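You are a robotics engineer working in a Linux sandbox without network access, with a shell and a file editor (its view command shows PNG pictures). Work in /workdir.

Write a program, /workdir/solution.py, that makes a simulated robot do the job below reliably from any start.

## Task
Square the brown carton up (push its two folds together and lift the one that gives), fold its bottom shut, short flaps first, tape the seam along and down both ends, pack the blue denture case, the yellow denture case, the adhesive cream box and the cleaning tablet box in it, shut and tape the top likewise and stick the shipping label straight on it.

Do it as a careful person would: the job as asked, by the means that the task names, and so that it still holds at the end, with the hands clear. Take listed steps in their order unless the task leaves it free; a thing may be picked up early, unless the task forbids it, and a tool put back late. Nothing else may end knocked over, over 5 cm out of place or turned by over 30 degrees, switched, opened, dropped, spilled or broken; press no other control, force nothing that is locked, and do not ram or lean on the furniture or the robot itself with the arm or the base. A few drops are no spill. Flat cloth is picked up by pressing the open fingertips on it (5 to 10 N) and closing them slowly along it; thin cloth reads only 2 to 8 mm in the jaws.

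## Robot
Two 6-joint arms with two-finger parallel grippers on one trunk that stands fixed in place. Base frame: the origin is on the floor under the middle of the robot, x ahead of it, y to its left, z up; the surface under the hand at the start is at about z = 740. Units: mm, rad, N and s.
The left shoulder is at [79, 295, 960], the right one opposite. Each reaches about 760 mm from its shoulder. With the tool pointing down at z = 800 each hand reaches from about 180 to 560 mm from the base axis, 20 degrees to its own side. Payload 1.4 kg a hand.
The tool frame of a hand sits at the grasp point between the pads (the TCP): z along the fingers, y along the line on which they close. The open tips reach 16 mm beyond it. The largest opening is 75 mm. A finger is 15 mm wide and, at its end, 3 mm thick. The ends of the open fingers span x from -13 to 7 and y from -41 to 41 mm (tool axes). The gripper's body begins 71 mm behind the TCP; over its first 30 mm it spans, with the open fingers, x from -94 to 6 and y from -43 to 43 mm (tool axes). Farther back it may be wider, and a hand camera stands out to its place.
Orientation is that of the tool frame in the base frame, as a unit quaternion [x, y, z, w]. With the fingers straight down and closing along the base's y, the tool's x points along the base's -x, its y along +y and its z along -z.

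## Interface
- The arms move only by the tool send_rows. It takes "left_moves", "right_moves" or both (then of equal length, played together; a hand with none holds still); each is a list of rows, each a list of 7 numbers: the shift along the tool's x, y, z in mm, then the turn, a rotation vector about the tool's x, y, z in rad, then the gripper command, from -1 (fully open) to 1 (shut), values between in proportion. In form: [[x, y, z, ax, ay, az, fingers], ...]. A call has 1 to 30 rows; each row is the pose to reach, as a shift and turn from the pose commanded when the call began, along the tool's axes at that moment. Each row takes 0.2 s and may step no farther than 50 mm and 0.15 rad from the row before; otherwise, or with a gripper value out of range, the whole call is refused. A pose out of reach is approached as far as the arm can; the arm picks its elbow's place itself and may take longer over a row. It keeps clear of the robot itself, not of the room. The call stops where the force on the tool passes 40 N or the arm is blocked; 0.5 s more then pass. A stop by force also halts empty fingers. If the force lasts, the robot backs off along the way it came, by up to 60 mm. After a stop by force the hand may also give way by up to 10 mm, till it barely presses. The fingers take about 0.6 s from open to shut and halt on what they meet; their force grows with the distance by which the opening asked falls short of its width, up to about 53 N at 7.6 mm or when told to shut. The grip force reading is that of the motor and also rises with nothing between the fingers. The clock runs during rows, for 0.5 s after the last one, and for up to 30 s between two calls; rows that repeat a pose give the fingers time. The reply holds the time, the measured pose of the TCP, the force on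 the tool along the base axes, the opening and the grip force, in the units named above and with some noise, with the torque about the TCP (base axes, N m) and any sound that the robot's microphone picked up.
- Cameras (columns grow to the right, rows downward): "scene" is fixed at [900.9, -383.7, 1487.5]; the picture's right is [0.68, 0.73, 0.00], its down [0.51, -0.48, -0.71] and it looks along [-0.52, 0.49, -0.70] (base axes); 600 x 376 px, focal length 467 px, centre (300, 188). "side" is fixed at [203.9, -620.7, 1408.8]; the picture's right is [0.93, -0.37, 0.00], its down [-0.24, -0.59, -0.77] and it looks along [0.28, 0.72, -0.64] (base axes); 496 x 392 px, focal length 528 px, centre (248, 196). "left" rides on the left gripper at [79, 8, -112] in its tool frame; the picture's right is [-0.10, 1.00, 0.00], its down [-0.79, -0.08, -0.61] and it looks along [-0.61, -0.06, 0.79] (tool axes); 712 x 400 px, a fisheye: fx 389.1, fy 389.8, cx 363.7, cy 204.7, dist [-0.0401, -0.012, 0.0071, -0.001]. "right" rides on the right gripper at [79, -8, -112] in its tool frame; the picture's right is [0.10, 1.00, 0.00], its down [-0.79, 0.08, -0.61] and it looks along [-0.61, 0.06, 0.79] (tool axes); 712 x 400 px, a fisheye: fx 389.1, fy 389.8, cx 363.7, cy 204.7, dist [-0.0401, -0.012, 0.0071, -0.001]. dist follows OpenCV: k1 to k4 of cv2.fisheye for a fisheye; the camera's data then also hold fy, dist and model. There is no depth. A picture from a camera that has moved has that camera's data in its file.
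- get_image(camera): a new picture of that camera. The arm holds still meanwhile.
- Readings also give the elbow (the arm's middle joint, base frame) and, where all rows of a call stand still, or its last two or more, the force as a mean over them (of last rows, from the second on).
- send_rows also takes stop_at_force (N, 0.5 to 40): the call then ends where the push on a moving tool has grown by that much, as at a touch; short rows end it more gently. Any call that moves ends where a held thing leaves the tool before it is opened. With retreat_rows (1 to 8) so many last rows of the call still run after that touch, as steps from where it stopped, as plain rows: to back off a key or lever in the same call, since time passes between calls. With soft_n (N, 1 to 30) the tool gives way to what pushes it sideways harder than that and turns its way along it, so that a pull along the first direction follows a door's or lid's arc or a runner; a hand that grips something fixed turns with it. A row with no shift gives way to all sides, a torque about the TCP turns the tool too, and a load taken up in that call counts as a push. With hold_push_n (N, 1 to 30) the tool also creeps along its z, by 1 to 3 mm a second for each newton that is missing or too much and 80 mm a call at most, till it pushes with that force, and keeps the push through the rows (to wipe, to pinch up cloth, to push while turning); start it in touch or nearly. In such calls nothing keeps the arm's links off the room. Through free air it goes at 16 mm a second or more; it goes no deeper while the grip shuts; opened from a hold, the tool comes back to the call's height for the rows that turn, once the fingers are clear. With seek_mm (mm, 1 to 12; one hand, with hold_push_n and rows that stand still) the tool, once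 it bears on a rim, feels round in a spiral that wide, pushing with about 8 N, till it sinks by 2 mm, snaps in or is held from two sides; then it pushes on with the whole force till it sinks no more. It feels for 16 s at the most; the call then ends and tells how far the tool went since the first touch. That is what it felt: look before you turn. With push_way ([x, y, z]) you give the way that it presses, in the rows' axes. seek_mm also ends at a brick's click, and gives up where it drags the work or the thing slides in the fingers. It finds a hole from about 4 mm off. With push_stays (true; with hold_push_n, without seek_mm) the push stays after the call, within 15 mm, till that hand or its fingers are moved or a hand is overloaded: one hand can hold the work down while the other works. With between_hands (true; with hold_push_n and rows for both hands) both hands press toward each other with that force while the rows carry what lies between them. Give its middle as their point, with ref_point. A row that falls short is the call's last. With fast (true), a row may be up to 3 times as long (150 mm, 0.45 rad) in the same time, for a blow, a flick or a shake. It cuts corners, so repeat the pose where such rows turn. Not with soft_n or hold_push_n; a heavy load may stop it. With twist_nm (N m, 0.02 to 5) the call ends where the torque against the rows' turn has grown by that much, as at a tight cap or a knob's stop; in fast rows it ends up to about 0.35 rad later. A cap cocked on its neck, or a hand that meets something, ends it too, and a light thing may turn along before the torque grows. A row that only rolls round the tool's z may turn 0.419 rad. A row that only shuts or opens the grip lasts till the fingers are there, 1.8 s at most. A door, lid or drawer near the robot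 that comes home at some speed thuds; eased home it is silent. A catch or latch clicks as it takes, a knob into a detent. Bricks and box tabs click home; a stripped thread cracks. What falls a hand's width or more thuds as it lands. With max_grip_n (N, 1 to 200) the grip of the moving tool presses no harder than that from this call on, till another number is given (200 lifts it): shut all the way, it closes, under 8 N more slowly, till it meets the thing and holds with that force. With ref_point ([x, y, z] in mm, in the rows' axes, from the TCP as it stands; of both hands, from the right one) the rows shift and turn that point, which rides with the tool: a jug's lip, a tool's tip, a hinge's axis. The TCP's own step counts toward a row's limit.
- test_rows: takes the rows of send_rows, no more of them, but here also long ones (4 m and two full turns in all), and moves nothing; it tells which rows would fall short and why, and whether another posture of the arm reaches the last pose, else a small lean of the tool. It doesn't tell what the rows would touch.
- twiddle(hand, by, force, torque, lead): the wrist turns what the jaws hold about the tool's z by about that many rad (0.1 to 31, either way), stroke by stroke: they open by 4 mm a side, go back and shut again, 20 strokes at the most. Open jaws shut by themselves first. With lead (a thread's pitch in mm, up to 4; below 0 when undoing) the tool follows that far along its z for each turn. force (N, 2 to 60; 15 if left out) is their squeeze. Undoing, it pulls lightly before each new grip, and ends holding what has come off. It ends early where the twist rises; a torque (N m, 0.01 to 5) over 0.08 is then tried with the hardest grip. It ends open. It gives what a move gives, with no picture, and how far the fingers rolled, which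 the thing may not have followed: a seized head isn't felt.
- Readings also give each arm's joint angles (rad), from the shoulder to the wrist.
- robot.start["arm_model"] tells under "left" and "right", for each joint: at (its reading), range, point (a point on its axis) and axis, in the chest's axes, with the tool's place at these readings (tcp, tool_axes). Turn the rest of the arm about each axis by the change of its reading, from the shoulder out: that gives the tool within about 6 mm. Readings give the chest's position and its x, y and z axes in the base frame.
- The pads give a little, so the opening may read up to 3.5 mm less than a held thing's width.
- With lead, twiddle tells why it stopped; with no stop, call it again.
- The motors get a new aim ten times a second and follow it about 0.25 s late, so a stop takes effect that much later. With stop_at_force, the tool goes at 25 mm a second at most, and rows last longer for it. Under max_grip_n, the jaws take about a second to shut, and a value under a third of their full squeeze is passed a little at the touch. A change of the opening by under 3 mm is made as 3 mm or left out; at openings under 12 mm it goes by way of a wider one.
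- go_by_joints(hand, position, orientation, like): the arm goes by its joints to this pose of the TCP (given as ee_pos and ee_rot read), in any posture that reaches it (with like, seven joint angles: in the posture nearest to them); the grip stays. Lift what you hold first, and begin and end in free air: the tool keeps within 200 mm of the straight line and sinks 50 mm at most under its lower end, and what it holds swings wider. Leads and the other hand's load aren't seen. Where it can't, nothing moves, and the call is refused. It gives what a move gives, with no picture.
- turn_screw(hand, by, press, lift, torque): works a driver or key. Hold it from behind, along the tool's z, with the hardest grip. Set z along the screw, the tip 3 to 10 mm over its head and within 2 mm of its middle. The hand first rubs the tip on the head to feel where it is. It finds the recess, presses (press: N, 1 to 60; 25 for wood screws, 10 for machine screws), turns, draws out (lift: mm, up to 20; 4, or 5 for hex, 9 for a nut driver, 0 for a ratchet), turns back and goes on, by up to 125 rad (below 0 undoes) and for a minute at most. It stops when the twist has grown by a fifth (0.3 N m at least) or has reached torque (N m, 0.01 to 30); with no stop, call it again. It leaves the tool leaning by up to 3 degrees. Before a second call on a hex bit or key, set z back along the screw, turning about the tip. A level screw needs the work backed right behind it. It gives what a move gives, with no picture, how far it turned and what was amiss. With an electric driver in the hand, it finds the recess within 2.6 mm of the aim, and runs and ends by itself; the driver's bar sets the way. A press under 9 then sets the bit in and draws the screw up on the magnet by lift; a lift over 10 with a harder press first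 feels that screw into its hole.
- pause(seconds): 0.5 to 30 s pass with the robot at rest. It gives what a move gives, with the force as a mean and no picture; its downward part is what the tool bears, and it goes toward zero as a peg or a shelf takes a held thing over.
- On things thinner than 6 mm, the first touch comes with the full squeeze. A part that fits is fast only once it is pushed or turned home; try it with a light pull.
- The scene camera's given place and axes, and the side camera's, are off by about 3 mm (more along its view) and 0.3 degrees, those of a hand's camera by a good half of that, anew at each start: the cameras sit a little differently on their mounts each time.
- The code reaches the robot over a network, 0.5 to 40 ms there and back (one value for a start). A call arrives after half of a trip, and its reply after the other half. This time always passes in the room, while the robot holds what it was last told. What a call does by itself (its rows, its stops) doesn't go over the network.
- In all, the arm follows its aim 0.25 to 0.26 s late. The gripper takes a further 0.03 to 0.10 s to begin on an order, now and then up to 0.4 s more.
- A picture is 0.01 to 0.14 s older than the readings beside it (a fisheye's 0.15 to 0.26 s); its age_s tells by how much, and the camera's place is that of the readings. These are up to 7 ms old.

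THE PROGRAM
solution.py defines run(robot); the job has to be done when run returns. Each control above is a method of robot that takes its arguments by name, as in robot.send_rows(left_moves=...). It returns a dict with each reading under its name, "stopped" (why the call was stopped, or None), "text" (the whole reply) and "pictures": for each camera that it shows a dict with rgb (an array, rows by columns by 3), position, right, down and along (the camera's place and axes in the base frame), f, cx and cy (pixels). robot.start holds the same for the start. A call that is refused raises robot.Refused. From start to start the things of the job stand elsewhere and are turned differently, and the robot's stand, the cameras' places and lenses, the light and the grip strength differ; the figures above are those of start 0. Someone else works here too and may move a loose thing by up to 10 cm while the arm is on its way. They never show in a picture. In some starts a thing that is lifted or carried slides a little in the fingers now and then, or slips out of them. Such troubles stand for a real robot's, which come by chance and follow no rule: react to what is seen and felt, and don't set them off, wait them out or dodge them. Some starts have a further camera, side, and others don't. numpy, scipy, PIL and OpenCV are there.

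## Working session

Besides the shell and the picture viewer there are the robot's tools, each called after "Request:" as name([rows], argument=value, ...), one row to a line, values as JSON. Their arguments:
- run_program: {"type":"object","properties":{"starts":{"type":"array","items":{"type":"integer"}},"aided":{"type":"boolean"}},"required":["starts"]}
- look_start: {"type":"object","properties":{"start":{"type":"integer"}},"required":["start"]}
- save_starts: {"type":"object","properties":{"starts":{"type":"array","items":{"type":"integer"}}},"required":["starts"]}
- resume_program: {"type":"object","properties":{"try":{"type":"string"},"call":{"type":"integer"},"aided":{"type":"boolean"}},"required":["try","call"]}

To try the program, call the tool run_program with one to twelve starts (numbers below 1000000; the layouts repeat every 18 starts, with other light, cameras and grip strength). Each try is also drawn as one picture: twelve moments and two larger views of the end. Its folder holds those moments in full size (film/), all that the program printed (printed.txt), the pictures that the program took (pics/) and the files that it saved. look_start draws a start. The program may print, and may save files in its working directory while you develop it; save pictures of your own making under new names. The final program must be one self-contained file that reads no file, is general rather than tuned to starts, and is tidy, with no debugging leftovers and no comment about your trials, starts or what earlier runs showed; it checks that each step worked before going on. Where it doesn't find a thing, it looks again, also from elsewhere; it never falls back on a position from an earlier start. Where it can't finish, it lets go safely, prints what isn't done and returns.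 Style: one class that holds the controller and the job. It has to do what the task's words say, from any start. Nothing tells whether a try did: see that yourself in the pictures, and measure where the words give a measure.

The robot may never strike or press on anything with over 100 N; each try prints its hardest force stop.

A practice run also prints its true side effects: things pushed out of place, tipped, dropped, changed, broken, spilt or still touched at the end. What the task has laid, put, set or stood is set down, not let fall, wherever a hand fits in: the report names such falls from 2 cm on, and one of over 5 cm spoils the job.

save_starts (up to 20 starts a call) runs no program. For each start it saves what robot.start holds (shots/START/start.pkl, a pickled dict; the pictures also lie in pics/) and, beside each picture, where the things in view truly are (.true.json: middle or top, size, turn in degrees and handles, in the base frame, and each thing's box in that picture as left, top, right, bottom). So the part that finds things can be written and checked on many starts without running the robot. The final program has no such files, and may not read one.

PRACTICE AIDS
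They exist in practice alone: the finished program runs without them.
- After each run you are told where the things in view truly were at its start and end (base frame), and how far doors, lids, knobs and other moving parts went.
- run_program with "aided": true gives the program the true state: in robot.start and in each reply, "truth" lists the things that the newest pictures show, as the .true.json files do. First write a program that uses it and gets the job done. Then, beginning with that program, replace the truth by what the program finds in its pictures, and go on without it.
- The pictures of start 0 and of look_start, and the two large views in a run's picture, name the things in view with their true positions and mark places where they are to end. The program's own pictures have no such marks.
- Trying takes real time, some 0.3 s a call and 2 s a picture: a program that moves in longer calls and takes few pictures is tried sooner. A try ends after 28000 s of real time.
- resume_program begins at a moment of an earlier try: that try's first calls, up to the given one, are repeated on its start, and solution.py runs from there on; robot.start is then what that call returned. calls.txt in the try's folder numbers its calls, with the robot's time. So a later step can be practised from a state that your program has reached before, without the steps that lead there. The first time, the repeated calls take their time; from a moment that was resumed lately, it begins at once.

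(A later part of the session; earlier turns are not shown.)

```bash
cd /workdir && cat f/00_head* f/05_things* f/20_arm*
```

```text
"""Builds a flat carton, packs it, tapes it shut and labels it, with two soft arms.

Lengths are in mm, angles in degrees, forces in N. A pose is a pair of a place and axes, a box is a pose with half sizes.
The geometry takes any leading dimensions, so that whole paths, and many candidates for them, are worked out at once.
"""
import contextlib
import itertools

import cv2
import numpy as np
from scipy import ndimage
from scipy.spatial.transform import Rotation

rad, deg = np.radians, np.degrees
EX, EY, EZ = EYE = np.eye(3)
HANDS = ("left", "right")
SIDE = {"left": 1.0, "right": -1.0}
OTHER = {"left": "right", "right": "left"}
TABLE = 740.0

JOINT_LOW = np.array([-148, -88, 2, -88, 2, -118.0])
JOINT_HIGH = np.array([173, 118, 175, 88, 178, 118.0])
STIFFNESS = rad([80, 80, 80, 10, 10, 10])  # N m for each degree
MOST_TORQUE = np.array([5, 6, 5, 2.5, 2.5, 1.2])

# An arm's error: six joint offsets, its shift, its pitch, the wrist's softness, and its camera's shift and turn.
USUAL_ERROR = np.array([0, 0.6, 0, 1.0, 0, 0, 1, 0, 2, -0.8, 0.9, 0, 0, 0, 0, 0, 0])
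ERROR_SPREAD = np.array([0.4, 0.4, 0.4, 2.5, 2, 2.5, 2, 4, 1.5, 0.3, 0.2, 1.7, 1.7, 1.7, 0.17, 0.17, 0.17])

# Spheres (x, y, z, radius) in the tool's axes; a finger's y counts from its pad.
FINGER = np.array([(-3, 1.5, 14, 2), (5, 1.5, 14, 2), (-10, 3, 4, 3), (4, 3, 4, 3), (-19, 4, -6, 4), (3, 4, -6, 4), (-27, 6, -18, 6),
                   (1, 6, -18, 6), (-35, 8, -30, 8), (-1, 8, -30, 8), (-43, 14, -50, 14), (-7, 14, -50, 14), (-84, 14, -63, 12)])
PALM = np.array([(x, y, -77, 12) for x in (-83, -44, -5) for y in (-32, 0, 32)] + [(-44, 0, z, 31) for z in (-108, -132, -156, -180)]
                + [(x, 0, x / 7 - 134, 9) for x in range(-12, 70, 11)] + [(86, 0, -126, 21)])
TIP_SPHERES = 8
TIP, HEEL = np.array([0, 0, 16.0]), np.array([-5, 0, 16.0])
TRUNK = [(np.array(box[:3]), EYE, np.array(box[3:])) for box in (
    (0, 0, 825, 190, 440, 37), (0, 0, 1200, 40, 40, 400), (60, 300, 940, 52, 52, 85), (60, -300, 940, 52, 52, 85))]


def vec(*parts):
    return np.stack(np.broadcast_arrays(*parts), -1).astype(float)


def size(v):
    return np.linalg.norm(v, axis=-1)


def unit(v):
    return v / size(v)[..., None]


def times(amount, v):
    return np.asarray(amount)[..., None] * v


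def sin(angle):
    return np.sin(rad(angle))


def cos(angle):
    return np.cos(rad(angle))


def heading(v):
    return deg(np.arctan2(v[..., 1], v[..., 0]))


def wrap(angle, period=360):
    return (angle + period / 2) % period - period / 2


def turn(axis, angle):
    skew, angle = np.cross(EYE, np.asarray(axis)[..., None, :]), np.asarray(angle)[..., None, None]
    return EYE + sin(angle) * skew + (1 - cos(angle)) * (skew @ skew)


def spin(v):
    """The turn about v by its length."""
    return turn(v / (size(v)[..., None] + 1e-12), size(v))


def spun(axes):
    return deg(Rotation.from_matrix(axes.reshape(-1, 3, 3)).as_rotvec()).reshape(axes.shape[:-1])


def back(axes):
    return np.swapaxes(axes, -1, -2)


def apply(axes, v):
    return (axes @ np.asarray(v, float)[..., None])[..., 0]


def frame(z, y):
    z, y = np.broadcast_arrays(unit(z), y)
    y = unit(y - times((y * z).sum(-1), z))
    return np.stack([np.cross(y, z), y, z], -1)


def leaning(x, y, roll):
    """The tool pointing down, rolled about the vertical and then leant toward x and y."""
    return spin(vec(y, np.negative(x), 0)) @ turn(EZ, roll) @ frame(-EZ, EY)


def within(outer, inner):
    """A pose or box given in the axes of another pose."""
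    return (outer[0] + apply(outer[1], inner[0]), outer[1] @ inner[1], *inner[2:])


def inverse(pose):
    return -apply(back(pose[1]), pose[0]), back(pose[1])


def shifted(pose, by):
    return (pose[0] + by, *pose[1:])


def grown(box, by):
    return box[0], box[1], box[2] + by


def withdrawn(pose, by):
    """The tool drawn back along its fingers."""
    return pose[0] - times(by, pose[1][..., 2]), pose[1]


def tool_at(point, axes, spot=TIP):
    """The pose at which that spot of the tool lies on the point."""
    return point - apply(axes, spot), axes


def rows(path):
    """The path with as many places as axes, and at least one row."""
    shape = np.broadcast_shapes(path[0].shape[:-1], path[1].shape[:-2], (1,))
    return np.broadcast_to(path[0], shape + (3,)), np.broadcast_to(path[1], shape + (3, 3))


def row(path, index):
    places, axes = rows(path)
    return places[..., index, :], axes[..., index, :, :]


def joined(*paths):
    paths = [rows(path) for path in paths]
    lead = np.broadcast_shapes(*(path[0].shape[:-2] for path in paths))
    return tuple(np.concatenate([np.broadcast_to(path[k], lead + path[k].shape[-2 - k:]) for path in paths], -2 - k) for k in (0, 1))


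def least(*values):
    return np.min(np.broadcast_arrays(*values), 0)


def chain(hand, q):
    """The tool's pose, the axes behind joint 4, and the places of shoulder, elbow, joint 4 and wrist."""
    side = SIDE[hand]
    base = turn(EZ, -side * q[..., 0])
    points = [vec(60, 300 * side, 960) + 20 * base[..., 0]]
    for k, link in enumerate(((0, 0, 264), (-60, 0, 245), (0, 0, 74))):
        axes = base @ turn(EY, q[..., 1:k + 2].sum(-1))
        points.append(points[-1] + apply(axes, link))
    tool = axes @ turn(EX, side * (90 - q[..., 4])) @ turn(EZ, -side * q[..., 5])
    return (points[-1] + apply(tool, (44, 0, 166.3)), tool), axes, points


def solve(hand, pose):
    """The joint angles for a pose, and how much farther the arm could stretch."""
    side, forearm, crook = SIDE[hand], np.hypot(245, 60), deg(np.arctan2(60, 245))
    wrist = pose[0] - apply(pose[1], (44, 0, 166.3)) - vec(60, 300 * side, 960)
    axes = turn(EZ, -heading(wrist)) @ pose[1]
    lean, swing = (heading(axes[..., ::-2, 2]) + 30) % 360 - 30, deg(np.arcsin(np.clip(-axes[..., 1, 2], -1, 1)))
    roll = heading((turn(EX, -swing) @ turn(EY, -lean) @ axes)[..., 0])
    reach = vec(wrist[..., 2] - 74 * cos(lean), size(wrist[..., :2]) - 20 - 74 * sin(lean))
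    bend = deg(np.arccos(np.clip((size(reach) ** 2 - 264 ** 2 - forearm ** 2) / (2 * 264 * forearm), -1, 1)))
    upper = heading(reach) - heading(vec(264 + forearm * cos(bend), forearm * sin(bend)))
    q = vec(-side * heading(wrist), upper, bend + crook, lean - upper - bend - crook, 90 - side * swing, -side * roll)
    return q, 264 + forearm - size(reach)


def jacobian(hand, q, spot):
    """For each joint, how a spot of the tool shifts (m) and turns for each rad."""
    tool, axes, (shoulder, elbow, fourth, wrist) = chain(hand, q)
    side, point = SIDE[hand], tool[0] + apply(tool[1], spot)
    joints = [(-side * EZ, vec(60, 300 * side, 0)), (axes[..., 1], shoulder), (axes[..., 1], elbow), (axes[..., 1], fourth),
              (-side * axes[..., 0], wrist), (-side * tool[1][..., 2], wrist)]
    return np.stack([np.concatenate(np.broadcast_arrays(np.cross(axis, point - at) / 1000, axis), -1) for axis, at in joints], -2)


def burden(q):
    """The torques of the arm's own weight."""
    lean, swing = q[..., 1:4].sum(-1), q[..., 4] - 90
    wrist = sin(lean) * (0.69 + 0.62 * cos(swing))
    elbow = wrist + 4.5 * sin(q[..., 1] + q[..., 2] - 14)
    return vec(0, elbow + 7.2 * sin(q[..., 1]), elbow, wrist, 0.62 * sin(swing) * cos(lean), 0)


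def friction(q, torque):
    """The joints' friction while they exert that torque besides bearing the arm."""
    return (0.38, 0.35, 0.3, 0.06, 0.06, 0.07) + abs(burden(q) - torque) * (0, 0.1, 0.1, 0.04, 0.12, 0)


def sag(q, error):
    """How far the links stand from where the motors read, by their offsets and their weight."""
    torque = burden(q)
    return error[:6] + np.where(np.arange(6) < 3, 0.03 * torque, error[10] * (0.37 * torque + 0.12 * np.tanh(torque / 0.05)))


def mounting(error):
    pivot, axes = vec(60, 0, 960), turn(EY, error[9])
    return pivot + error[6:9] - axes @ pivot, axes


def true_pose(hand, q, error):
    return within(mounting(error), chain(hand, q + sag(q, error))[0])


def arm_error(hand, home, shares=0):
    """The error that is off the usual one by those shares of its spread. Its shift counts at the tool, in the home posture."""
    error = USUAL_ERROR + ERROR_SPREAD * shares
    error[6:9] += error[6:9] + chain(hand, home)[0][0] - true_pose(hand, home, error)[0]
    return error


def motor_angles(hand, pose, error):
    """What the motors read at a true pose, and the margin to the nearest limit."""
    q, spare = solve(hand, within(inverse(mounting(error)), pose))
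    q = q - sag(q - error[:6], error)
    return q, np.minimum(np.minimum(q - JOINT_LOW, JOINT_HIGH - q).min(-1), spare / 2)


def box_gap(spheres, box):
    """For each pose and sphere, its distance from the box."""
    x, y, z = np.moveaxis(abs((spheres[0] - np.asarray(box[0])[..., None, :]) @ box[1]) - box[2], -1, 0)
    return np.sqrt(sum(np.maximum(out, 0) ** 2 for out in (x, y, z))) + np.maximum(np.maximum(x, y), z).clip(max=0) - spheres[1]


def sphere_gap(one, other):
    here, there = np.float32(one[0]), np.float32(back(other[0]))
    square = -2 * here @ there + (here ** 2).sum(-1, keepdims=True) + (there ** 2).sum(-2, keepdims=True)
    return ((np.sqrt(abs(square)) - np.float32(other[1])).min(-1) - one[1]).min(-1)


def all_of(spheres):
    """The spheres of a whole path as one set."""
    return spheres[0].reshape(1, -1, 3), np.resize(spheres[1], spheres[0].size // 3)


def search(score, *bounds, rounds=8, crowd=96, rival=-np.inf):
    """The parameters within the bounds that score highest, and that score; it gives up when far behind a rival score.
    score gets a column of values for each parameter."""
    low, high = np.array(bounds, float).T
    chance = np.random.default_rng(0)
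    tried = chance.uniform(low, high, (4 * crowd, len(low)))
    scores, bests = np.concatenate([score(*part.T[..., None]) for part in np.split(tried, 4)]), []
    for done in range(3 * rounds):
        bests.append(scores.max())
        if bests[-1] < rival - 110 / (done + 1) or done >= rounds and bests[-1] < bests[-4:][0] + 0.4:
            break
        top = np.argsort(-scores)[:crowd // 6]
        tried, scores = tried[top], scores[top]
        parents = tried[chance.integers(len(top), size=crowd) ** 2 // len(top)]
        spread = (0.7 * tried.std(0) + 0.02 * (high - low)) * chance.uniform(0.1, 1, (crowd, 1))
        new = np.clip(parents + spread * chance.normal(size=parents.shape), low, high)
        tried, scores = np.vstack([tried, new]), np.r_[scores, score(*new.T[..., None])]
    return tried[scores.argmax()], scores.max()


FACINGS = (0, 90, 180, 270)


def hinge(facing, angle):
    """The hinge of the upper flap on the wall that faces that way, folded in by the angle: x out of the flap, z to its rim."""
    return within((0, turn(EZ, facing)), (vec(70, 0, 48) if facing % 180 else vec(95, 0, 44.5), turn(EY, np.negative(angle))))


def flap(carton, facing, angle):
    return within(within(carton, hinge(facing, angle)), (vec(0, 0, 35), EYE, vec(1.75, 95 if facing % 180 else 67, 35)))


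def on_flap(carton, facing, angle, along, out):
    return within(within(carton, hinge(facing, angle)), (vec(3, along, out), EYE))[0]


def flap_grip(carton, facing, angle, slant, along, out=52, side=-1):
    """The jaws round a flap, the fingers slanting along its hinge. side tells which way round they are."""
    return within(within(carton, hinge(facing, angle)), (vec(0, along, out), frame(vec(0, sin(slant), -cos(slant)), times(np.sign(side), EX))))


def holder_skew(carton):
    """How far the right hand, holding the seam shut, turns from square across it to suit its wrist."""
    (x, y, z), yaw = np.moveaxis(carton[0], -1, 0), heading(carton[1][..., 0])
    return np.clip(np.clip(yaw, 4 + y / 11, 151 - 0.16 * x - 0.07 * z - ((y - 70) / 42) ** 2) - yaw, -10, 20)


def across_seam(carton, along, out=0, up=0, lean=38):
    """The right hand's fingers lying across the seam, or drawn out from there. They roll a little where the wrist is at its limit."""
    heel, axes = within(within(carton, level(along, 0, holder_skew(carton), 46)), (vec(0, 16 - out, up), frame(vec(0, sin(lean), -cos(lean)), EX)))
    excess = np.clip(solve("right", tool_at(heel, axes))[0][..., 5] - 107, 0, lean / 2 - 11)
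    return tool_at(heel, axes @ turn(EZ, -excess), HEEL)


def body(carton, above=48):
    """The standing carton's box from the table up to that height over its middle."""
    below = carton[0][..., 2].max() - TABLE
    return within(carton, (vec(0, 0, (above - below) / 2), EYE, vec(97, 72, (above + below) / 2)))


# The tape gun's axes: x toward its roller, y toward its roll, z up as it lies.
ROLLER = vec(142, -47, 0)
GUN_WEIGHT = 4.7
GUN_SPHERES = np.array([(x, -15, 0, 18) for x in (-140, -112, -84, -56)] + [(35, 12, 0, 56), (-20, -15, -10, 22), (95, -30, -22, 12), (125, -25, 0, 14)]
                       + [(142, -47, z, 13) for z in (-17, 0, 17)])
DROOPED_ROLLER = np.array([(120, -25, -60, 14), (132, -47, -75, 13)])

# The roller's way over the carton: along, up, the gun's slope, and its push along and up.
SEAM = {"near end": [(-135, 70, 82, 0, 0), (-122, 12, 82, 0, 0), (-111, 12, 82, 0, 0), (-110, 12, 82, 4.5, 0), (-110, 42, 88, 4.5, 0)],
        "near top": [(-111, 42, 88, 0, 0), (-118, 48, 88, 0, 0), (-112, 73, 88, 0, 0), (-86, 73, 88, 0, 0), (-84, 64, 88, 0, 0), (-84, 63, 88, 0, -5), (-40, 63, 85, 0, -5)],
        "top": [(86, 63, 42, 0, -6), (86, 64, 42, 0, 0)],
        "far end": [(97, 71, 40, 0, 0), (121, 64, 36, 0, 0), (121, 40, 36, 0, 0), (111, 38, 36, 0, 0), (110, 38, 36, -4.5, 0), (110, 12, 36, -4.5, 0)],
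        "cut": [(112, 12, 62, -4, 0)]}


def gun_grip(facing):
    """The jaws round the gun's handle, with the hand's camera toward the roller (1) or away from it (-1)."""
    return vec(-54 + 10 * facing, -16.5, -4 - 3 * facing), frame(-EZ, -facing * EY)


def gun_on(carton, along, up, slope, swing):
    """The gun with its roller at that place in the plane of the seam. Toward the ends it is swung out of that plane, to ease the arm."""
    return within(carton, tool_at(vec(along, 0, up), turn(EZ, swing * along / 110) @ frame(EY, vec(-sin(slope), 0, cos(slope))), ROLLER))


GOODS = {"blue denture case": vec(78, 58, 36), "yellow denture case": vec(78, 58, 36), "cleaning tablet box": vec(70, 45, 34),
         "adhesive cream box": vec(105, 30, 24)}
# Where each lies in the carton: along, across, the height under it, its turn, and its play lengthwise.
SLOTS = dict(zip(GOODS, ((53, 0, -42, 90, 20), (-28, -29, -42, 0, 5), (-28, 34, -42, 0, 5), (-17, 0, -6, 90, 5))))
LOOSE_GRIP = (26, 62, 16, 26)
SPREAD = -15
CORNERS = vec(*np.meshgrid((-1, 1), (-1, 1), (-1, 1), indexing="ij")).reshape(8, 3)
BULKS = {None: np.zeros((0, 4)), "gun": np.vstack([GUN_SPHERES, DROOPED_ROLLER]),
         **{name: np.c_[CORNERS * (whole / 2 - 8), np.full(8, 12)] for name, whole in GOODS.items()}}


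def spheres_at(path, spheres):
    return path[0][..., None, :] + spheres[:, :3] @ back(path[1]), spheres[:, 3]


def walls(carton):
    """The open carton's sides and flaps."""
< truncated lines 350-492 >
...lf, hand):
        return deg(np.delete(self.now[hand + "_joint angles"], 2))

    def lag(self, hand):
        return solve(hand, self.sent[hand])[0] - self.angles(hand)

    def link_angles(self, hand):
        """The motors' angles, less what the gears give under the load."""
        lag = self.lag(hand)
        return self.angles(hand) - 0.04 * lag - vec(0.12, 0, 0, 0, 0, 0) * np.tanh(10 * lag)

    def pose(self, hand):
        return true_pose(hand, self.link_angles(hand), self.error[hand])

    def point(self, hand, spot=TIP):
        return within(self.pose(hand), (spot, EYE))[0]

    def behind(self, hand):
        return size(self.pose(hand)[0] - self.goal[hand][0])

    def torque(self, hand, q, load):
        return apply(jacobian(hand, q, load[1])[..., :3], load[0])

    def resume(self, hand):
        """Makes the pose where the hand stands its command again."""
        place, axes = self.sent[hand] = self.reading(hand)
        try:
            self.call("go_by_joints", hand=hand, position=place.tolist(), orientation=Rotation.from_matrix(axes).as_quat().tolist())
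        except self.robot.Refused:
            pass
        self.goal[hand], self.bias[hand] = self.pose(hand), np.zeros(6)

    def send(self, paths, **options):
        """Plays the paths' rows, each led by as much as friction and loads hold the arm back."""
        commands = {}
        for hand, path in paths.items():
            q = motor_angles(hand, joined(self.goal[hand], path), self.error[hand])[0]
            drags = []
            for change in np.diff(q, axis=0):
                self.drag[hand] = np.clip(self.drag[hand] + change / 0.2, -1, 1)
                drags.append(self.drag[hand])
            before = solve(hand, self.sent[hand])[0]
            loads = self.weight[hand], (self.push[hand][0] + self.rub[hand], self.push[hand][1])
            torque = sum(self.torque(hand, q, load) for load in loads)
            lead = self.bias[hand] + (torque + 0.75 * friction(q, torque) * (drags[:1] + drags)) / STIFFNESS
            lead += times(np.linspace(1, 0, len(q)) ** 2, before - q[0] - lead[0])
            commands[hand], self.goal[hand] = np.clip(q + lead, JOINT_LOW + 0.3, JOINT_HIGH - 0.3), row(path, -1)
        poses = [chain(hand, q)[0] for hand, q in commands.items()]
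        strides = np.max([np.maximum(size(np.diff(p, axis=0)) / 45, size(spun(back(R[:-1]) @ R[1:])) / 8) for p, R in poses], 0)
        marks = np.concatenate([k + np.arange(1, n + 1) / n for k, n in enumerate(strides.astype(int) + 1)])
        for part in np.array_split(marks, -(-len(marks) // 30)):
            moves = {}
            for hand, q in commands.items():
                path = chain(hand, vec(*(np.interp(part, np.arange(len(q)), joint) for joint in q.T)))[0]
                place, axes = within(inverse(self.sent[hand]), path)
                moves[hand + "_moves"] = np.c_[place, rad(spun(axes)), np.full(len(part), 1 - self.opening[hand] / 37.5)].tolist()
                self.sent[hand] = row(path, -1)
            self.call("send_rows", **moves, **options)
            if self.now["stopped"] or "out of reach" in self.now["text"]:
                let_go = "left the tool" in self.now["text"]
                for hand in HANDS if self.now["stopped"] else paths:
                    self.resume(hand)
                reached = sum(size(rows(path)[0] - self.goal[hand][0]) for hand, path in paths.items()).argmin()
                return let_go and self.send({hand: row(path, slice(reached, None)) for hand, path in paths.items()}, **options)
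        return True

    def spaced(self, paths, step):
        """The paths from the hands' goals on, with equal numbers of rows at most one step apart."""
        count = max(len(rows(path)[0]) for path in paths.values())
        ways = {hand: joined(self.goal[hand], row(path, np.minimum(np.arange(count), len(rows(path)[0]) - 1))) for hand, path in paths.items()}
        legs = {hand: (np.diff(p, axis=0), spun(R[1:] @ back(R[:-1]))) for hand, (p, R) in ways.items()}
        steps = np.max([np.maximum(size(shift) / step, size(swing) / min(step / 2.5, 7)) for shift, swing in legs.values()], 0).astype(int) + 1
        leg, share = np.repeat(np.arange(count), steps), np.concatenate([np.arange(1, n + 1) / n for n in steps])
        return {hand: (p[leg] + times(share, legs[hand][0][leg]), spin(times(share, legs[hand][1][leg])) @ R[leg]) for hand, (p, R) in ways.items()}

    def move(self, step=15, **paths):
        return self.send(self.spaced(paths, step))

    def correct(self, hand):
        """Leads the arm on by what it still lacks of its goal; while it pushes, only by a force across the push."""
        q, (force, spot) = self.link_angles(hand), self.push[hand]
        lack = motor_angles(hand, self.goal[hand], self.error[hand])[0] - q
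        if force.any():
            motion, plane = jacobian(hand, q, spot)[:, :3], np.linalg.svd(force[None])[2][1:]
            motion = motion @ plane.T
            rub = plane @ self.rub[hand] + 0.7 * np.linalg.solve(motion.T @ (motion / STIFFNESS[:, None]), lack @ motion)
            self.rub[hand] = rub @ plane / max(1, size(rub) / 12)
        else:
            torque = STIFFNESS * (self.bias[hand] + 0.8 * lack)
            self.bias[hand] = torque / max(1, *np.abs(torque / MOST_TORQUE)) / STIFFNESS

    def settle(self, *hands, rounds=2):
        for _ in range(rounds):
            for hand in hands:
                self.correct(hand)
            self.send({hand: self.goal[hand] for hand in hands})

    def follow(self, step=8, **paths):
        """Goes along the paths row by row, and corrects the arms after each. It ends where one is held back."""
        paths = self.spaced(paths, step)
        for k in range(len(next(iter(paths.values()))[0])):
            if not self.send({hand: row(path, k) for hand, path in paths.items()}) or max(map(self.behind, paths)) > 25:
                say("BLOCKED", self.calls, *map(self.behind, paths))  #DEV
                if getattr(self, "strict", 0) and "truth" in self.now and type(self.robot).__name__ != "Fake": self.show("", "lr"); self.peek(); raise SystemError("blocked")  #DEV
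                return False
            for hand in paths:
                self.correct(hand)
        return True

    def press(self, hand, force, spot=TIP):
        self.push[hand], self.rub[hand] = (np.array(force, float), spot), self.rub[hand] * np.any(force)

    def relax(self, *hands):
        for hand in hands:
            self.push[hand], self.rub[hand], self.bias[hand] = (np.zeros(3), TIP), np.zeros(3), np.zeros(6)

    def give_way(self, hand, most):
        """Takes the command back to the hand, if something holds that back by more than the most."""
        if self.behind(hand) > most:
            say("GIVEWAY", self.calls, self.behind(hand))  #DEV
            self.move(**{hand: self.pose(hand)})

    def jaws(self, hand, opening, **options):
        self.opening[hand] = opening
        self.send({hand: row(self.goal[hand], [0] * 5)}, **options)
        return self.now[hand + "_opening"]

    def hold(self, hand, name, seat=(np.zeros(3), EYE)):
        """Notes what the hand carries, and how that sits in it."""
        self.held[hand], self.seat[hand], self.things[name] = name, seat, []
        self.carried[hand] = np.c_[spheres_at(seat, BULKS[name])]
        self.weight[hand] = GUN_WEIGHT * (name == "gun") * EZ, within(seat, (18 * EX, EYE))[0]

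    def grips(self, hand):
        return self.now[hand + "_opening"] > 12

    def holding(self, hand, path):
        """The tool's path that takes what it carries along that path."""
        return within(path, inverse(self.seat[hand]))

    def lay(self, hand, pose):
        """Sets what the hand carries down on the table."""
        name, grip = self.held[hand], self.holding(hand, pose)
        self.travel(hand, shifted(grip, 70 * EZ))
        self.follow(15, **{hand: shifted(grip, times(vec(62, 4), EZ))})
        self.hold(hand, None)
        self.relax(hand)
        self.move(5, **{hand: grip})
        self.jaws(hand, min(self.now[hand + "_opening"] + 34, 75), max_grip_n=200)
        self.move(**{hand: withdrawn(grip, 70)})
        self.put(name, pose)

    # Keeping clear

    def spheres(self, hand, path, opening=0, laden=True):
        """Spheres that cover the arm and its load along a path, the fingertips first, and its margin to the limits."""
        path = rows(path)
        q, margin = motor_angles(hand, path, self.error[hand])
        finger = FINGER + (0, opening / 2, 0, 0)
        tool = np.vstack([np.stack([finger, finger * (1, -1, 1, 1)], 1).reshape(-1, 4), PALM] + [self.carried[hand]] * laden)
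        _, axes, (shoulder, elbow, fourth, wrist) = chain(hand, q + self.error[hand][:6])
        forearm = -230 * (axes @ turn(EY, -q[..., 3]))[..., 2]
        arm = [(wrist - 62 * axes[..., 0], 42), ((wrist + fourth) / 2 - 45 * axes[..., 0], 30), (elbow, 56), (0.4 * shoulder + 0.6 * elbow, 38)]
        arm += [(fourth + share * forearm, 43) for share in np.linspace(0, 1, 5)]
        links = np.stack([centre for centre, _ in arm], -2) + self.error[hand][6:9]
        centres = np.concatenate([path[0][..., None, :] + tool[:, :3] @ back(path[1]), links], -2)
        return centres, np.r_[tool[:, 3], [radius for _, radius in arm]], margin

    def standing(self, hand):
        return self.spheres(hand, self.goal[hand], self.opening[hand])

    def room(self, *without):
        return TRUNK + [box for name, boxes in self.things.items() if name not in without for box in boxes]

    def put(self, name, pose):
        self.at[name], self.things[name] = pose, [within(pose, box) for box in HULLS[name]]

    def put_carton(self, pose, upper=None):
        """Notes where the carton is, and how the flaps at the end that its z points to stand."""
        self.upper = self.upper if upper is None else vec(*upper)
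        below = 48 + 70 * cos(self.lower.min())
        bulk = vec(0, 0, 24 - below / 2), EYE, vec(97 + 70 * abs(sin(self.shear)), 3 + 70 * cos(self.shear), 24 + below / 2)
        self.at["carton"], self.things["carton"] = pose, [within(pose, bulk), *panels(pose, self.shear, self.upper)[1::3]]

    def gaps(self, spheres, boxes, arms=(), table=TABLE):
        """For each pose, the least distance from the limits, the table, the boxes and other arms."""
        return least(2.5 * spheres[2] - 5, (spheres[0][..., 2] - spheres[1]).min(-1) - table,
                     *(box_gap(spheres, box).min(-1) for box in boxes), *(sphere_gap(spheres, arm) - 6 for arm in arms))

    def slant_gaps(self, spheres, *boxes):
        """The same for boxes that the fingertips touch: near the tips, a small distance counts for more."""
        share = np.clip(size(spheres[0] - spheres[0][..., :4, :].mean(-2, keepdims=True)) / 150, 0.05, 1)
        return least(*((box_gap(spheres, box) / share)[..., TIP_SPHERES:].min(-1) for box in boxes))

    def plan_pair(self, arm, *bounds):
        """For each hand, the parameters at which arm gives it the best score, with its spheres clear of the other's."""
        ways, others = {}, []
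        for hand in HANDS * 2:
            def score(*way):
                spheres, own = arm(hand, *way)
                return own + least(30, *(sphere_gap(spheres, other).min(-1) for other in others)) - 30

            ways[hand], best = search(score, *bounds, crowd=64)
            others = [arm(hand, *ways[hand][:, None, None])[0]]
            say("pair", hand, ways[hand], best)  #DEV
        return ways

    def travel(self, hand, pose, opening=None, tries=2):
        """Goes through free air, along a curve of the joints that keeps clear of everything."""
        opening = self.opening[hand] if opening is None else opening
        boxes, other = self.room(), [self.standing(OTHER[hand])]
        first, last = motor_angles(hand, joined(self.goal[hand], pose), self.error[hand])[0]

        def curve(bulge, count=int(24 + abs(last - first).max() / 6)):
            t, bulge = np.linspace(0, 1, count)[:, None], vec(*bulge)
            q = first + (last - first) * t + 3 * t * (1 - t) * ((1 - t) * bulge[..., :6] + t * bulge[..., 6:])
            return true_pose(hand, np.clip(q, JOINT_LOW, JOINT_HIGH), self.error[hand])

        def score(*bulge):
            path = curve(bulge)
            gaps = self.gaps(self.spheres(hand, path, max(opening, self.opening[hand])), boxes, other)
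            run = np.cumsum(size(np.diff(path[0], axis=-2, prepend=path[0][..., :1, :])), -1)
            wanted = least(35, gaps[..., :1] + run / 4, gaps[..., -1:] + (run[..., -1:] - run) / 4)
            return ((gaps - wanted) * 50 / (wanted.clip(5) + 15)).min(-1) - np.abs(vec(*bulge)).sum((-1, -2)) / 25 - run[..., -1] / 100

        bulge, best = np.zeros(12), score(*np.zeros((12, 1, 1)))[0]
        for reach in (20, 45, 80):
            if best < -9 - reach / 10:
                bulge, best = max((bulge, best), search(score, *[(-reach, reach)] * 12, crowd=48, rounds=10), key=lambda found: found[1])
        G = self.gaps(self.spheres(hand, curve(bulge, 61), opening), boxes, other); say("travel", hand, round(best), vec(G[0], G.min(), G[-1]).round()) if best < -30 or G[-1] < -3 or G.min() < min(G[0], G[-1], 15) - 3 else 0  #DEV
        if best < -100 or self.gaps(self.spheres(hand, pose, opening), boxes, other) < -25:
            raise RuntimeError(f"the {hand} arm finds no way")
        self.relax(hand)
        self.opening[hand] = opening
        path = curve(bulge, 201)
        pace = (self.gaps(self.spheres(hand, path, opening), boxes, other)[1:] / 35).clip(0.35, 1)
        spent = np.cumsum(np.maximum(size(np.diff(path[0], axis=0)) / 28, size(spun(path[1][1:] @ back(path[1][:-1]))) / 6) / pace + 0.015)
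        marks = np.searchsorted(spent, np.linspace(0, spent[-1], int(spent[-1]) + 1)[1:]) + 1
        self.send({hand: row(path, marks)})
        self.give_way(hand, 45)
        if apart(self.goal[hand], pose) > 30:
            if tries == 1:
                raise RuntimeError(f"the {hand} arm is stopped on its way")
            self.travel(hand, pose, tries=tries - 1)

    def travel_both(self, poses, opening):
        first = max(HANDS, key=lambda hand: sphere_gap(self.spheres(hand, poses[hand], opening), self.standing(OTHER[hand])).min())
        self.make_way(first, poses[first])
        for hand in first, OTHER[first]:
            self.travel(hand, poses[hand], opening)

    def make_way(self, hand, path, *avoid):
        """Takes the other hand aside if it is near this one's path, the way there, or those spheres."""
        ends = motor_angles(hand, joined(self.goal[hand], row(path, 0)), self.error[hand])[0]
        avoid = *avoid, self.spheres(hand, joined(true_pose(hand, np.linspace(*ends, 5)[2:4], self.error[hand]), path), 45)
        if min(sphere_gap(all_of(spheres), self.standing(OTHER[hand])).min() for spheres in avoid) < 58:
            self.watch(OTHER[hand], self.at["carton"][0], *avoid, far=450)
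```

```bash
cd /workdir && sed -n 80,190p f/05_things.py; sed -n 1,36p f/20_arm.py
```

```text
    return path[0][..., None, :] + spheres[:, :3] @ back(path[1]), spheres[:, 3]


def walls(carton):
    """The open carton's sides and flaps."""
    return [box for facing in FACINGS for box in (
        within(within(carton, hinge(facing, 0)), (vec(1, 0, -48), EYE, vec(2, 97 if facing % 180 else 72, 48))), flap(carton, facing, SPREAD * (facing % 180 > 0)))]


def resting(place, axes, half):
    """A tilted box with its lowest corner at the place's height."""
    return place + times(apply(np.abs(axes), half)[..., 2], EZ), axes


def label_grip(label, pitch, yaw, side, back=0):
    """The jaws above and below the label's near end. The label's x points to its far end."""
    return within(label, tool_at(vec(-41 - back, 0, 0), turn(EY, pitch) @ turn(EZ, yaw) @ frame(EX, times(np.sign(side), EZ))))


# What stands round the work, in the axes of the bench: the room's wall, its door's lever and the leaflet on its easel.
FURNITURE = {"wall": (vec(0, 898, 400), EYE, vec(2000, 500, 1000)), "lever": (vec(-355, 385, 281), EYE, vec(80, 28, 18)),
             "leaflet": within((vec(329, 75, 133), turn(EY, 35)), (vec(100, 0, 0), EYE, vec(108, 216, 168)))}
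BENCH_EDGE = -165
# The edges of the bench and of the mat on it: their ends, and the direction across them.
BENCH_RIMS = [(np.linspace(*ends, 30), across) for *ends, across in (
    ((-165, -410, 0), (-165, -10, 0), EX), ((-165, 0, 0), (-165, 400, 0), EX), ((-160, -420, 0), (440, -420, 0), EY),
    ((-160, 405, 0), (340, 405, 0), EY), ((447, -410, 0), (447, -140, 0), EX))]


def level(x, y, yaw, z=TABLE):
    return vec(x, y, z), turn(EZ, yaw)


def placing(pose):
    return vec(*pose[0][:2], heading(pose[1][:, 0]))


def apart(one, other):
    """How far two poses differ, in mm and degrees together."""
    return np.hypot(size(one[0] - other[0]), 2 * size(spun(one[1] @ back(other[1]))))


def between(first, last, share):
    return first[0] + times(share, last[0] - first[0]), spin(times(share, spun(last[1] @ back(first[1])))) @ first[1]


def outline(path, half, count=5):
    """Points along the edges of a box that goes along the path."""
    points = np.array([point for point in itertools.product(np.linspace(-1, 1, count), repeat=3) if sorted(np.abs(point))[1] == 1])
    return spheres_at(rows(path), np.c_[points * half, np.zeros(len(points))])


def clearance(spheres, boxes):
    return least(*(box_gap(spheres, box).min((-1, -2)) for box in boxes))


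def panels(carton, shear=0, upper=(0, 0, 0, 0), lower=(0, 0, 0, 0)):
    """The walls and flaps of a carton that is out of square by the shear, with the flaps folded in by those angles."""
    boxes = []
    for facing, *angles in zip(FACINGS, upper, lower):
        long = facing % 180 > 0
        wall = within(carton, (turn(EZ, facing + shear * long)[..., 0] * (70 if long else 95), turn(EZ, facing + shear * (not long))))
        boxes.append(within(wall, (vec(1.75, 0, 0), EYE, vec(1.75, 95 if long else 70, 48))))
        for end, angle in zip((1, -1), angles):
            crease = within(wall, (vec(0, 0, end * (48 if long else 44.5)), turn(EY, -end * np.asarray(angle))))
            boxes.append(within(crease, (vec(1.75, 0, 35 * end), EYE, vec(1.75, 95 if long else 64, 35))))
    return boxes


def lying(flat, angle):
    """The carton on a long wall, with its bottom toward the robot, opened by the angle from where it lay flat."""
    return within(flat, (vec(0, 70 - 70 * cos(angle), 3.5 + 70 * sin(angle)), frame(-EX, EZ)))


def flat_under(x, y, yaw, angle=2):
    """Where the carton lay flat, from where its middle is."""
    return within(level(x, y, yaw), (vec(0, 70 * cos(angle) - 70, 0), EYE))


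def flat_panels(x, y, yaw, angle=2):
    return panels(lying(flat_under(x, y, yaw, angle), angle), angle - 90)


# For squaring: the corner of each hand that lies in its fold, and the jaws' opening.
FOLD_SPOT = {"left": vec(7, -3, 16), "right": vec(7, -13, 16)}
FOLD_JAWS = {"left": 0, "right": 26}


def at_fold(flat, hand, along, lean, angle=2, slide=0, out=0, up=0):
    """The hand at its fold, or that far out of it and over it, when the carton has opened by the angle."""
    if hand == "left":
        point, lean = vec(along, 165 - slide + out + 0 * angle, 3.2 + up), (lean[0], lean[1] - least(slide / 6, 20))
    else:
        point = vec(along, -25 - 140 * cos(angle) - slide - out, 4.4 + 140 * sin(angle) + up)
    return within(flat, tool_at(point, turn(EX, lean[1]) @ leaning(lean[0], 0, 0), FOLD_SPOT[hand]))


# The boxes that bear each thing's colour, and the height at which it lies.
CASE = [(np.zeros(3), EYE, vec(*half, 18)) for half in ((39, 19), (35.5, 25.5), (29, 29))]
SHAPES = {"gun": ([(vec(x, -16.5, 0), EYE, vec(16.2, 10.3, 15.5)) for x in (-137, -104.5, -72, -39.5)]
                  + [(vec(35, 9.5, 25), turn(EZ, yaw), vec(34, 14, 1)) for yaw in (0, 45, 90, 135)], 29),
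          "tape": ([(ROLLER - 6 * EX, EYE, vec(16, 9, 24))], 29), "label": ([(np.zeros(3), EYE, vec(57, 38, 0.3))], 75),
          "blue denture case": (CASE, 18), "yellow denture case": (CASE, 18),
          "cleaning tablet box": ([(np.zeros(3), EYE, vec(35, 22.5, 17))], 17), "adhesive cream box": ([(11.5 * EZ, EYE, vec(52.5, 15, 0.5))], 12)}
# The boxes that the arms keep clear of. The label's first is its feeder.
HULLS = {"gun": [(vec(-87, -16, 0), EYE, vec(67, 12, 18)), (vec(35, 10, 0), EYE, vec(53, 53, 29)), (vec(115, -35, 0), EYE, vec(40, 25, 29))],
         "label": [(vec(26, 0, -37), EYE, vec(59, 60, 38)), *SHAPES["label"][0]], **{name: [(np.zeros(3), EYE, whole / 2)] for name, whole in GOODS.items()}}


def shape(name, pose):
    return [within(pose, box) for box in SHAPES[name][0]]


class Packer:
    """The controller of both arms, and the job."""

    def __init__(self, robot):
        self.robot, self.now = robot, robot.start
        self.home = {hand: self.angles(hand) for hand in HANDS}
        self.error = {hand: arm_error(hand, self.home[hand]) for hand in HANDS}
        self.sent = {hand: self.reading(hand) for hand in HANDS}
        self.goal = {hand: self.pose(hand) for hand in HANDS}
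        self.opening = {hand: min(self.now[hand + "_opening"], 75) for hand in HANDS}
        self.bias = {hand: np.zeros(6) for hand in HANDS}
        self.drag = {hand: np.zeros(6) for hand in HANDS}
        self.push = {hand: (np.zeros(3), TIP) for hand in HANDS}
        self.rub = {hand: np.zeros(3) for hand in HANDS}
        self.held, self.seat, self.carried, self.weight = {}, {}, {}, {}
        self.mount = {hand: within(inverse(chain(hand, self.home[hand])[0]), camera_pose(self.now["pictures"][hand])) for hand in HANDS}
        self.offset = {camera: np.zeros(3) for camera in self.now["pictures"] if camera not in HANDS}
        self.grey, self.at, self.things, self.load, self.heard = {}, {}, {}, {}, ""
        self.upper, self.lower, self.shear, self.maybe = np.zeros(4), np.zeros(4), -88, []
        self.bench = self.station = level(420, 110, 0)
        self.gun_home = None
        for hand in HANDS:
            self.hold(hand, None)

    # The arms

    def call(self, name, **arguments):
        self.now = {**self.now, **getattr(self.robot, name)(**arguments)}
        self.heard += "".join(line for line in self.now["text"].splitlines() if line.startswith("heard"))
        self.noted(name, arguments)  #DEV

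    def reading(self, hand):
        return vec(*self.now[hand + "_ee_pos"]), Rotation.from_quat(self.now[hand + "_ee_rot"]).as_matrix()
```

```bash
cd /workdir && cat f/55_turn.py f/85_job.py f/40_square.py
```

```text
    # Turning over

    def plan_tumbling(self):
        """The carton's way through a quarter turn forward, and that of the fingertips on its long walls."""
        (place, axes), room, share = self.at["carton"], self.room("carton"), np.linspace(0, 1, 7)
        bulk, first = (vec(0, 0, -33.5), EYE, vec(98, 73, 84.5)), wrap(heading(axes[:, 1]) - 90, 180)

        def carrying(x, y, yaw):
            across = turn(EZ, first + share * (yaw - first))
            turned = across @ turn(EY, 90 * share) @ turn(EZ, -first) @ axes
            high = TABLE + abs(turned[..., 2, :]) @ bulk[2] - turned[..., 2, :] @ bulk[0] + 8 * (share % 1 > 0)
            return vec(place[0] + share * (x - place[0]), place[1] + share * (y - place[1]), high), turned, across

        def pinching(path, off, behind, *ways):
            spots = {hand: vec(-behind, SIDE[hand] * (73.5 + off), -5 * axes[2, 2]) for hand in HANDS}
            return {hand: tool_at(path[0] + apply(path[2] @ turn(EY, 90 * share), spots[hand]), path[2] @ turn(EY, aim + sweep * share) @ turn(EX, SIDE[hand] * lean))
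                    for hand, (lean, aim, sweep) in zip(HANDS, (ways[:3], ways[3:]))}

        def score(*way):
            path = carrying(*way[:3])
            free, held = (pinching(path, off, *way[3:]) for off in (22 - 8 * share, 0))
            arms = [self.spheres(hand, joined(row(free[hand], [0, 6]), held[hand])) for hand in HANDS]
            gaps = least(self.gaps(arms[0], room, arms[1:]), self.gaps(arms[1], room), 30).min(-1)
            rim, foot = (outline(row(within(path[:2], bulk)[:2], k), bulk[2]) for k in ([2, 4, 6], [6]))
            if len(gaps) == 1: say("   ", *(self.gaps(arm, room).min() for arm in arms), sphere_gap(*arms).min(), clearance(rim, room)[0], self.on_bench(foot)[0])  #DEV
            spare = least(clearance(rim, room), self.on_bench(foot) + 38, 15)
            return gaps + spare + 2 * least(gaps, spare, 6) \
                - (abs(vec(*way) - (380, place[1], first, 38, *(47, 0, 75) * 2)) @ (0.07, 0.07, 0.2, 0.5, *(0.1, 0, 0.3) * 2))[:, 0]

        way, best = search(score, (310, 500), (-140, 260), (-20, 45), (26, 38), (30, 47), (85, 200), (45, 80), (30, 47), (85, 160), (68, 80), crowd=160, rounds=14)
        say("pinch", first, way, best); best < 35 and score(*way[:, None, None])  #DEV
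        path = carrying(*way[:3])
        return path, lambda off: pinching(path, off, *way[3:])

    def tumble(self):
        """Pinches the carton behind its middle, so that its own weight helps to turn it."""
        path, pinching = self.plan_tumbling()

        def hands(k, off=0):
            return {hand: row(way, k) for hand, way in pinching(off).items()}

        self.travel_both(hands(0, 22), 0)
        self.follow(15, **hands(0, 12))
        self.settle(*HANDS, rounds=1)
        self.move(4, **hands(0))
        for k in range(7):
            for hand in HANDS:
                self.press(hand, -9 * SIDE[hand] * path[2][k, :, 1])
            self.follow(20, **hands(k))
            self.show("gap %d" % size(self.point("left") - self.point("right")), "lr", (path[0][k], path[2][k]))  #DEV
            if size(self.point("left") - self.point("right")) < 130:
                break
        self.relax(*HANDS)
        self.move(**hands([k] * 3))
        self.move(6, **{hand: shifted(pose, times(vec(0, 25), EZ)) for hand, pose in hands(k, 14).items()})
        self.maybe = [(self.at["carton"], self.shear)]
        self.put_carton(row(path[:2], -1))

    def turn_over(self):
        self.insist(self.tumble, lambda: self.at["carton"][1][2, 2] < -0.9, "the carton doesn't turn over", 6)
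        self.lower, self.shear = np.full(4, 90.0), -self.shear
        self.put_carton(within(self.at["carton"], (np.zeros(3), turn(EY, 180))), np.zeros(4))

    # The job

    def let_go(self):
        """Puts back what the hands carry, and draws them off what they touch."""
        self.relax(*HANDS)
        for hand in sorted(HANDS, key=lambda hand: not self.held[hand]):
            with contextlib.suppress(RuntimeError, self.robot.Refused):
                self.give_way(hand, 25)
                if self.held[hand] and self.grips(hand):
                    self.lay(hand, self.at[self.held[hand]])
                self.hold(hand, None)
                self.jaws(hand, max(self.opening[hand], 25), max_grip_n=200)
                if clearance(self.standing(hand), self.room()) < 20:
                    self.move(**{hand: shifted(withdrawn(self.goal[hand], vec(30, 70)), times(vec(4, 25), EZ))})

    def achieve(self, step):
        """Does a step of the job, after a trouble anew from what is seen; gives the first trouble if it can't be done."""
        troubles = []
        while len(troubles) < 4:
            try:
                if any(self.held.values()):
                    raise RuntimeError("a hand isn't free")
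                if troubles and "carton" in self.at:
                    self.spot("gun", self.seek("carton"))
                return step()
            except Exception as trouble:
                if type(trouble) is not RuntimeError: import traceback; say("CRASH", traceback.format_exc())  #DEV
                self.stage("TROUBLE " + str(trouble)); self.peek()  #DEV
                troubles.append(trouble)
                self.let_go()
        return troubles[0]

    def work(self):
        steps = {"finding the things": self.get_bearings, "squaring the carton": self.square_up, "laying the tape gun ready": self.ready_gun,
                 "standing the carton on end": self.stand_up,
                 "nothing": lambda: None,  #DEV
                 "shutting and taping its bottom": self.close_end, "turning it over": self.turn_over, "packing it": self.pack,
                 "shutting and taping its top": self.close_end, "sticking the label on": self.stick_label}
        steps = dict(list(steps.items())[FIRST:LAST])  #DEV
        for k, step in enumerate(steps.values()):
            if trouble := self.achieve(step):
                print(f"Not done, as {trouble}:", ", ".join(list(steps)[k:]))
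                self.stage("FAILED " + str(trouble))  #DEV
                break
        if LAST < 11: return self.stage("END")  #DEV
        if self.gun_home and (trouble := self.achieve(self.return_gun)):
            print(f"Not done, as {trouble}: putting the tape gun back")
        self.stage("END")  #DEV

    # Squaring

    def plan_squaring(self, flat):
        """Where the fingertips take the two folds, how the hands lean, to where the carton is slid while flat, and how far when half open."""
        room, first = self.room("carton"), 90 + self.shear
        usual = np.clip((flat[0] - self.on_top(0, -114)) @ flat[1][:, 1], 70 * (first == 2), 110)

        def score(along, ahead, yaw, slide, *leans):
            place, gaps = within(flat, level(ahead, 10, yaw, 0)), []
            for hand, lean in zip(HANDS, (leans[:2], leans[2:])):
                path = joined(at_fold(flat, hand, along, lean, first, out=12), at_fold(place, hand, along, lean, vec(first, 60, 138), slide * vec(0, 1, 1)))
                gaps.append(self.gaps(self.spheres(hand, path, FOLD_JAWS[hand]), room, table=TABLE - 30).min(-1))
            tube = within(place, (vec(0, 70 - slide * vec(0, 1), 74), EYE))
            upright, slid = (outline(row(tube, [k]), vec(118, 97, 74)) for k in (0, 1))
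            hoisting = tube[0][:, 1, 0] - 118 * tube[1][:, 0, 0, 0] - 268
            return least(*gaps, 12) + least(clearance(upright, TRUNK[:1]), clearance(slid, room) - 10, 8) + least(hoisting, 0) * 0.6 \
                + least(clearance(outline(shifted(place, 20 * EZ), vec(118, 165, 0), 9), room), 0) / 2 \
                - (abs(vec(along, ahead, yaw, slide, *leans) - (0, 0, 0, usual, 10, -30, 20, 20)) @ (0.12, 0.25, 0.5, 0.15, 0.2, 0.6, 0.2, 0.6))[:, 0]

        shifts = np.array([(0, 60), (-20, 20)]) * (first < 20)
        (along, ahead, yaw, slide, *leans), best = search(score, (-38, 20), *shifts, (0, 200), (3, 35), (-34, -22), (3, 40), (14, 24), rounds=14)
        say("squaring", vec(along, ahead, yaw, slide, *leans), best)  #DEV
        return along, within(flat, level(ahead, 10, yaw, 0)), slide, dict(zip(HANDS, (leans[:2], leans[2:])))

    def square(self, higher):
        """Pushes the folds together, lifts the right one, and takes it well past square, as the card springs back."""
        def lie():
            return *self.at["carton"][0][:2], heading(-self.at["carton"][1][:, 2]), 90 + self.shear

        for _ in range(3):
            flat = flat_under(*lie())
            along, place, slide, leans = self.plan_squaring(flat)
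            self.travel_both({hand: at_fold(flat, hand, along, leans[hand], lie()[3], out=25, up=50) for hand in HANDS}, 0)
            views = self.look()
            if self.spot_carton(views) and apart(flat, flat_under(*lie())) < 20:
                break
        # The left fingertips stand a little off their fold, and the right ones slide the carton up to them.
        flats = {hand: within(flat_under(*self.fit("carton", flat_panels, lie(), (12, 12, 0, 0), [view])[0]), (10 * EY, EYE)) for hand, view in zip(HANDS, views)}
        first, raised = 90 + self.shear, {}
        say("own", *((flats[hand][0] - flat[0])[:2] for hand in HANDS))  #DEV

        def hands(*state, up=0, only=HANDS, **out):
            return {hand: at_fold(flats[hand], hand, along, leans[hand], *state, up=up + raised.get(hand, 0), **out) for hand in only}

        def squeeze(angle, force):
            self.press("left", place[1] @ vec(0, -0.95 * force, -1), FOLD_SPOT["left"])
            self.press("right", place[1] @ vec(0, force, -force * np.tan(rad(angle / 3))), FOLD_SPOT["right"])
            sent = self.move(10, **hands(angle))
            gap = size(np.subtract(*(self.point(hand, FOLD_SPOT[hand]) for hand in HANDS)))
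            self.show("%d %d N gap %.1f" % (angle, force, gap), "lr", place)  #DEV
            return gap if sent else 0

        def opened():
            _, across, up = np.subtract(*(self.point(hand, FOLD_SPOT[hand]) for hand in HANDS)) @ place[1]
            return heading(vec(across - 190, -up))

        touching = {hand: tool_at(within(flats[hand], (vec(along, 180 * SIDE[hand] - 10, 0), EYE))[0], pose[1], vec(7, 3 * SIDE[hand], 16))
                    for hand, pose in hands(only=HANDS[:1 + (first == 2)]).items()}
        self.follow(25, **{hand: shifted(pose, times(vec(25, 18), EZ)) for hand, pose in touching.items()})
        self.move(4, **touching)
        for hand in touching:
            self.press(hand, -4 * EZ)
        self.move(**touching)
        raised.update({hand: np.clip(self.pose(hand)[0][2] - pose[0][2], -6, 6) + higher[hand] for hand, pose in touching.items()})
        say("raised", *raised.values(), *(self.pose(hand)[0] - touching[hand][0] for hand in touching))  #DEV
        raised.setdefault("right", -5)
        self.relax("right")
        self.move(right=joined(shifted(self.goal["right"], 20 * EZ), hands(first, out=35, up=12)["right"]))
        self.opening["right"] = FOLD_JAWS["right"]
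        self.follow(6, **hands(first, out=vec(22, 13, -3), only=["right"]))
        squeeze(first, min(8, 1 / sin(first)))
        flats.update(left=place, right=place)
        if first < 20:
            width = squeeze(first, 10)
            for angle, force in (14, 10), (18, 15), (21, 17), (24, 20), (27, 23), (28, 26), (28, 29):
                if squeeze(angle, force) < width - 0.5 - force / 4:
                    break
                self.correct("right")
        self.rub["right"] = np.zeros(3)
        for angle, force in (25, 15), (32, 11.5), (40, 8.5), (50, 6), (60, 3.5):
            if angle > min(opened() + 3, max(first, 59)) and not 255 < squeeze(angle, force) < 335 - angle / 2.5:
                self.relax(*HANDS)
                self.move(**hands(angle, out=vec(10, 30), up=vec(10, 50)))
                self.maybe = [(lying(place, rest), rest - 90) for rest in (20, 60)]
                return
        self.relax("left")
        raised["left"] += 10
        raised["right"] -= 5 * (first == 2)
        self.press("right", 2 * place[1][:, 1], FOLD_SPOT["right"])
        self.follow(20, **hands(np.clip(opened() - 3, 60, 75), vec(0, 0, slide), out=vec(4, 0, 0)))
        self.show("slid", "lr", place)  #DEV
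        self.follow(25, **hands(vec(75, 90, 100), slide))
        self.show("upright", "lr", place)  #DEV
        self.press("right", place[1] @ vec(0, 2, -6), FOLD_SPOT["right"])
        self.settle("right", rounds=1)
        self.move(**hands(100, slide, out=vec(20, 70), up=vec(50, 200), only=["left"]))
        self.press("right", place[1] @ vec(0, 2, -4), FOLD_SPOT["right"])
        self.move(10, **hands(vec(110, 120, 130, 138), slide, up=3, only=["right"]))
        self.call("pause", seconds=12)
        self.show("over", "r", place)  #DEV
        self.relax("right")
        self.move(10, **hands(vec(135, 120, 105, 90, 85), slide, up=vec(10, 10, 10, 10, 60), only=["right"]))
        place = within(place, (-slide * EY, EYE))
        self.shear, self.maybe = 0, [(lying(place, rest), rest - 90) for rest in (10, 50)]
        self.put_carton(lying(place, 90))

    def square_up(self):
        heights = itertools.cycle(({"left": 0, "right": 0}, {"left": 0, "right": -2}, {"left": 1.5, "right": 1.5}))
        self.insist(lambda: self.square(next(heights)), lambda: self.shear > -9, "the carton doesn't come square", 5)

    def plan_hoisting(self):
        """The hand, and its path, that takes the lying carton by its uppermost bottom flap and stands it on its other end."""
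        carton, room, plans = self.at["carton"], self.room("carton"), []
        tilt, drawn, lift = np.array([(0, 0, 0), (15, 0, 0), (30, 0.1, 6), (44, 0.55, 15), (57, 1, 15), (68, 1, 6), (79, 1, 3), (90, 1, 1)]).T
        edge = vec(0, -73.5, -118)

        def paths(side, bend, slant, along, last, ahead):
            pivot = within(carton, (edge + times(drawn * (191.5 - ahead), EZ), EYE))[0] + times(lift, EZ)
            tube = tool_at(pivot, carton[1] @ turn(EX, -tilt), edge)
            grips = flap_grip(tube, 90, tilt - np.clip(tilt + 0.65 * bend - 4, bend, last), slant, along, 48, side)
            entering = flap_grip(carton, 90, self.upper[1], slant, along, 45)[0], grips[1][..., :1, :, :]
            return tube, joined(withdrawn(entering, vec(60, 0)), grips, withdrawn(row(grips, [-1]), 70))

        for hand, side in itertools.product(HANDS, (-1, 1)):
            def score(bend, slant, along, last, ahead):
                tube, path = paths(side, bend, slant, along, last, ahead)
                entering, sides = self.spheres(hand, row(path, [0, 1]), 75), [flap(carton, facing, 0) for facing in (0, 180)]
                return least(self.gaps(self.spheres(hand, path, 20), room).min(-1), clearance(entering, room + sides) + 8, 30,
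                             clearance(outline(row(tube, slice(2, None)), vec(97, 72, 118)), room) + 18, self.on_bench(outline(row(tube, [-1]), vec(97, 72, 118), 2)) + 15) \
                    - (bend / 3 + abs(slant) / 10 + abs(along) / 6 + abs(last - 86 - 0.65 * bend) / 4 + abs(ahead) / 15)[:, 0]

            way, best = search(score, (15, 52), (-55, 55), (-40, 40), (85, 115), (-40, 60), crowd=48)
            plans.append((best, hand, *paths(side, *way)))
            say("hoist", hand, side, way, best) if best > -20 else 0  #DEV
        return max(plans, key=lambda plan: plan[0])[1:]

    def hoist(self):
        self.square_up()
        hand, tube, path = self.plan_hoisting()
        self.make_way(hand, path, outline(tube, vec(97, 72, 118)))
        self.travel(hand, row(path, 0), 75)
        self.follow(20, **{hand: row(path, 1)})
        self.show("in", hand[0])  #DEV
        self.opening[hand] = 0
        self.move(6, **{hand: row(path, [2, 2, 2])})
        self.check_grip(hand)
        for k in range(3, 10):
            self.show("hoist", hand[0])  #DEV
            self.move(12, **{hand: row(path, k)})
            self.correct(hand)
        self.show("hoist", hand[0])  #DEV
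        self.relax(hand)
        self.jaws(hand, 36)
        self.move(**{hand: row(path, -1)})
        self.maybe = [(self.at["carton"], self.shear)]
        self.put_carton(within(row(tube, -1), (np.zeros(3), turn(EZ, 180))), np.zeros(4))

    def stand_up(self):
        self.insist(self.hoist, lambda: self.at["carton"][1][2, 2] > 0.9, "the carton doesn't stand on its end")
```

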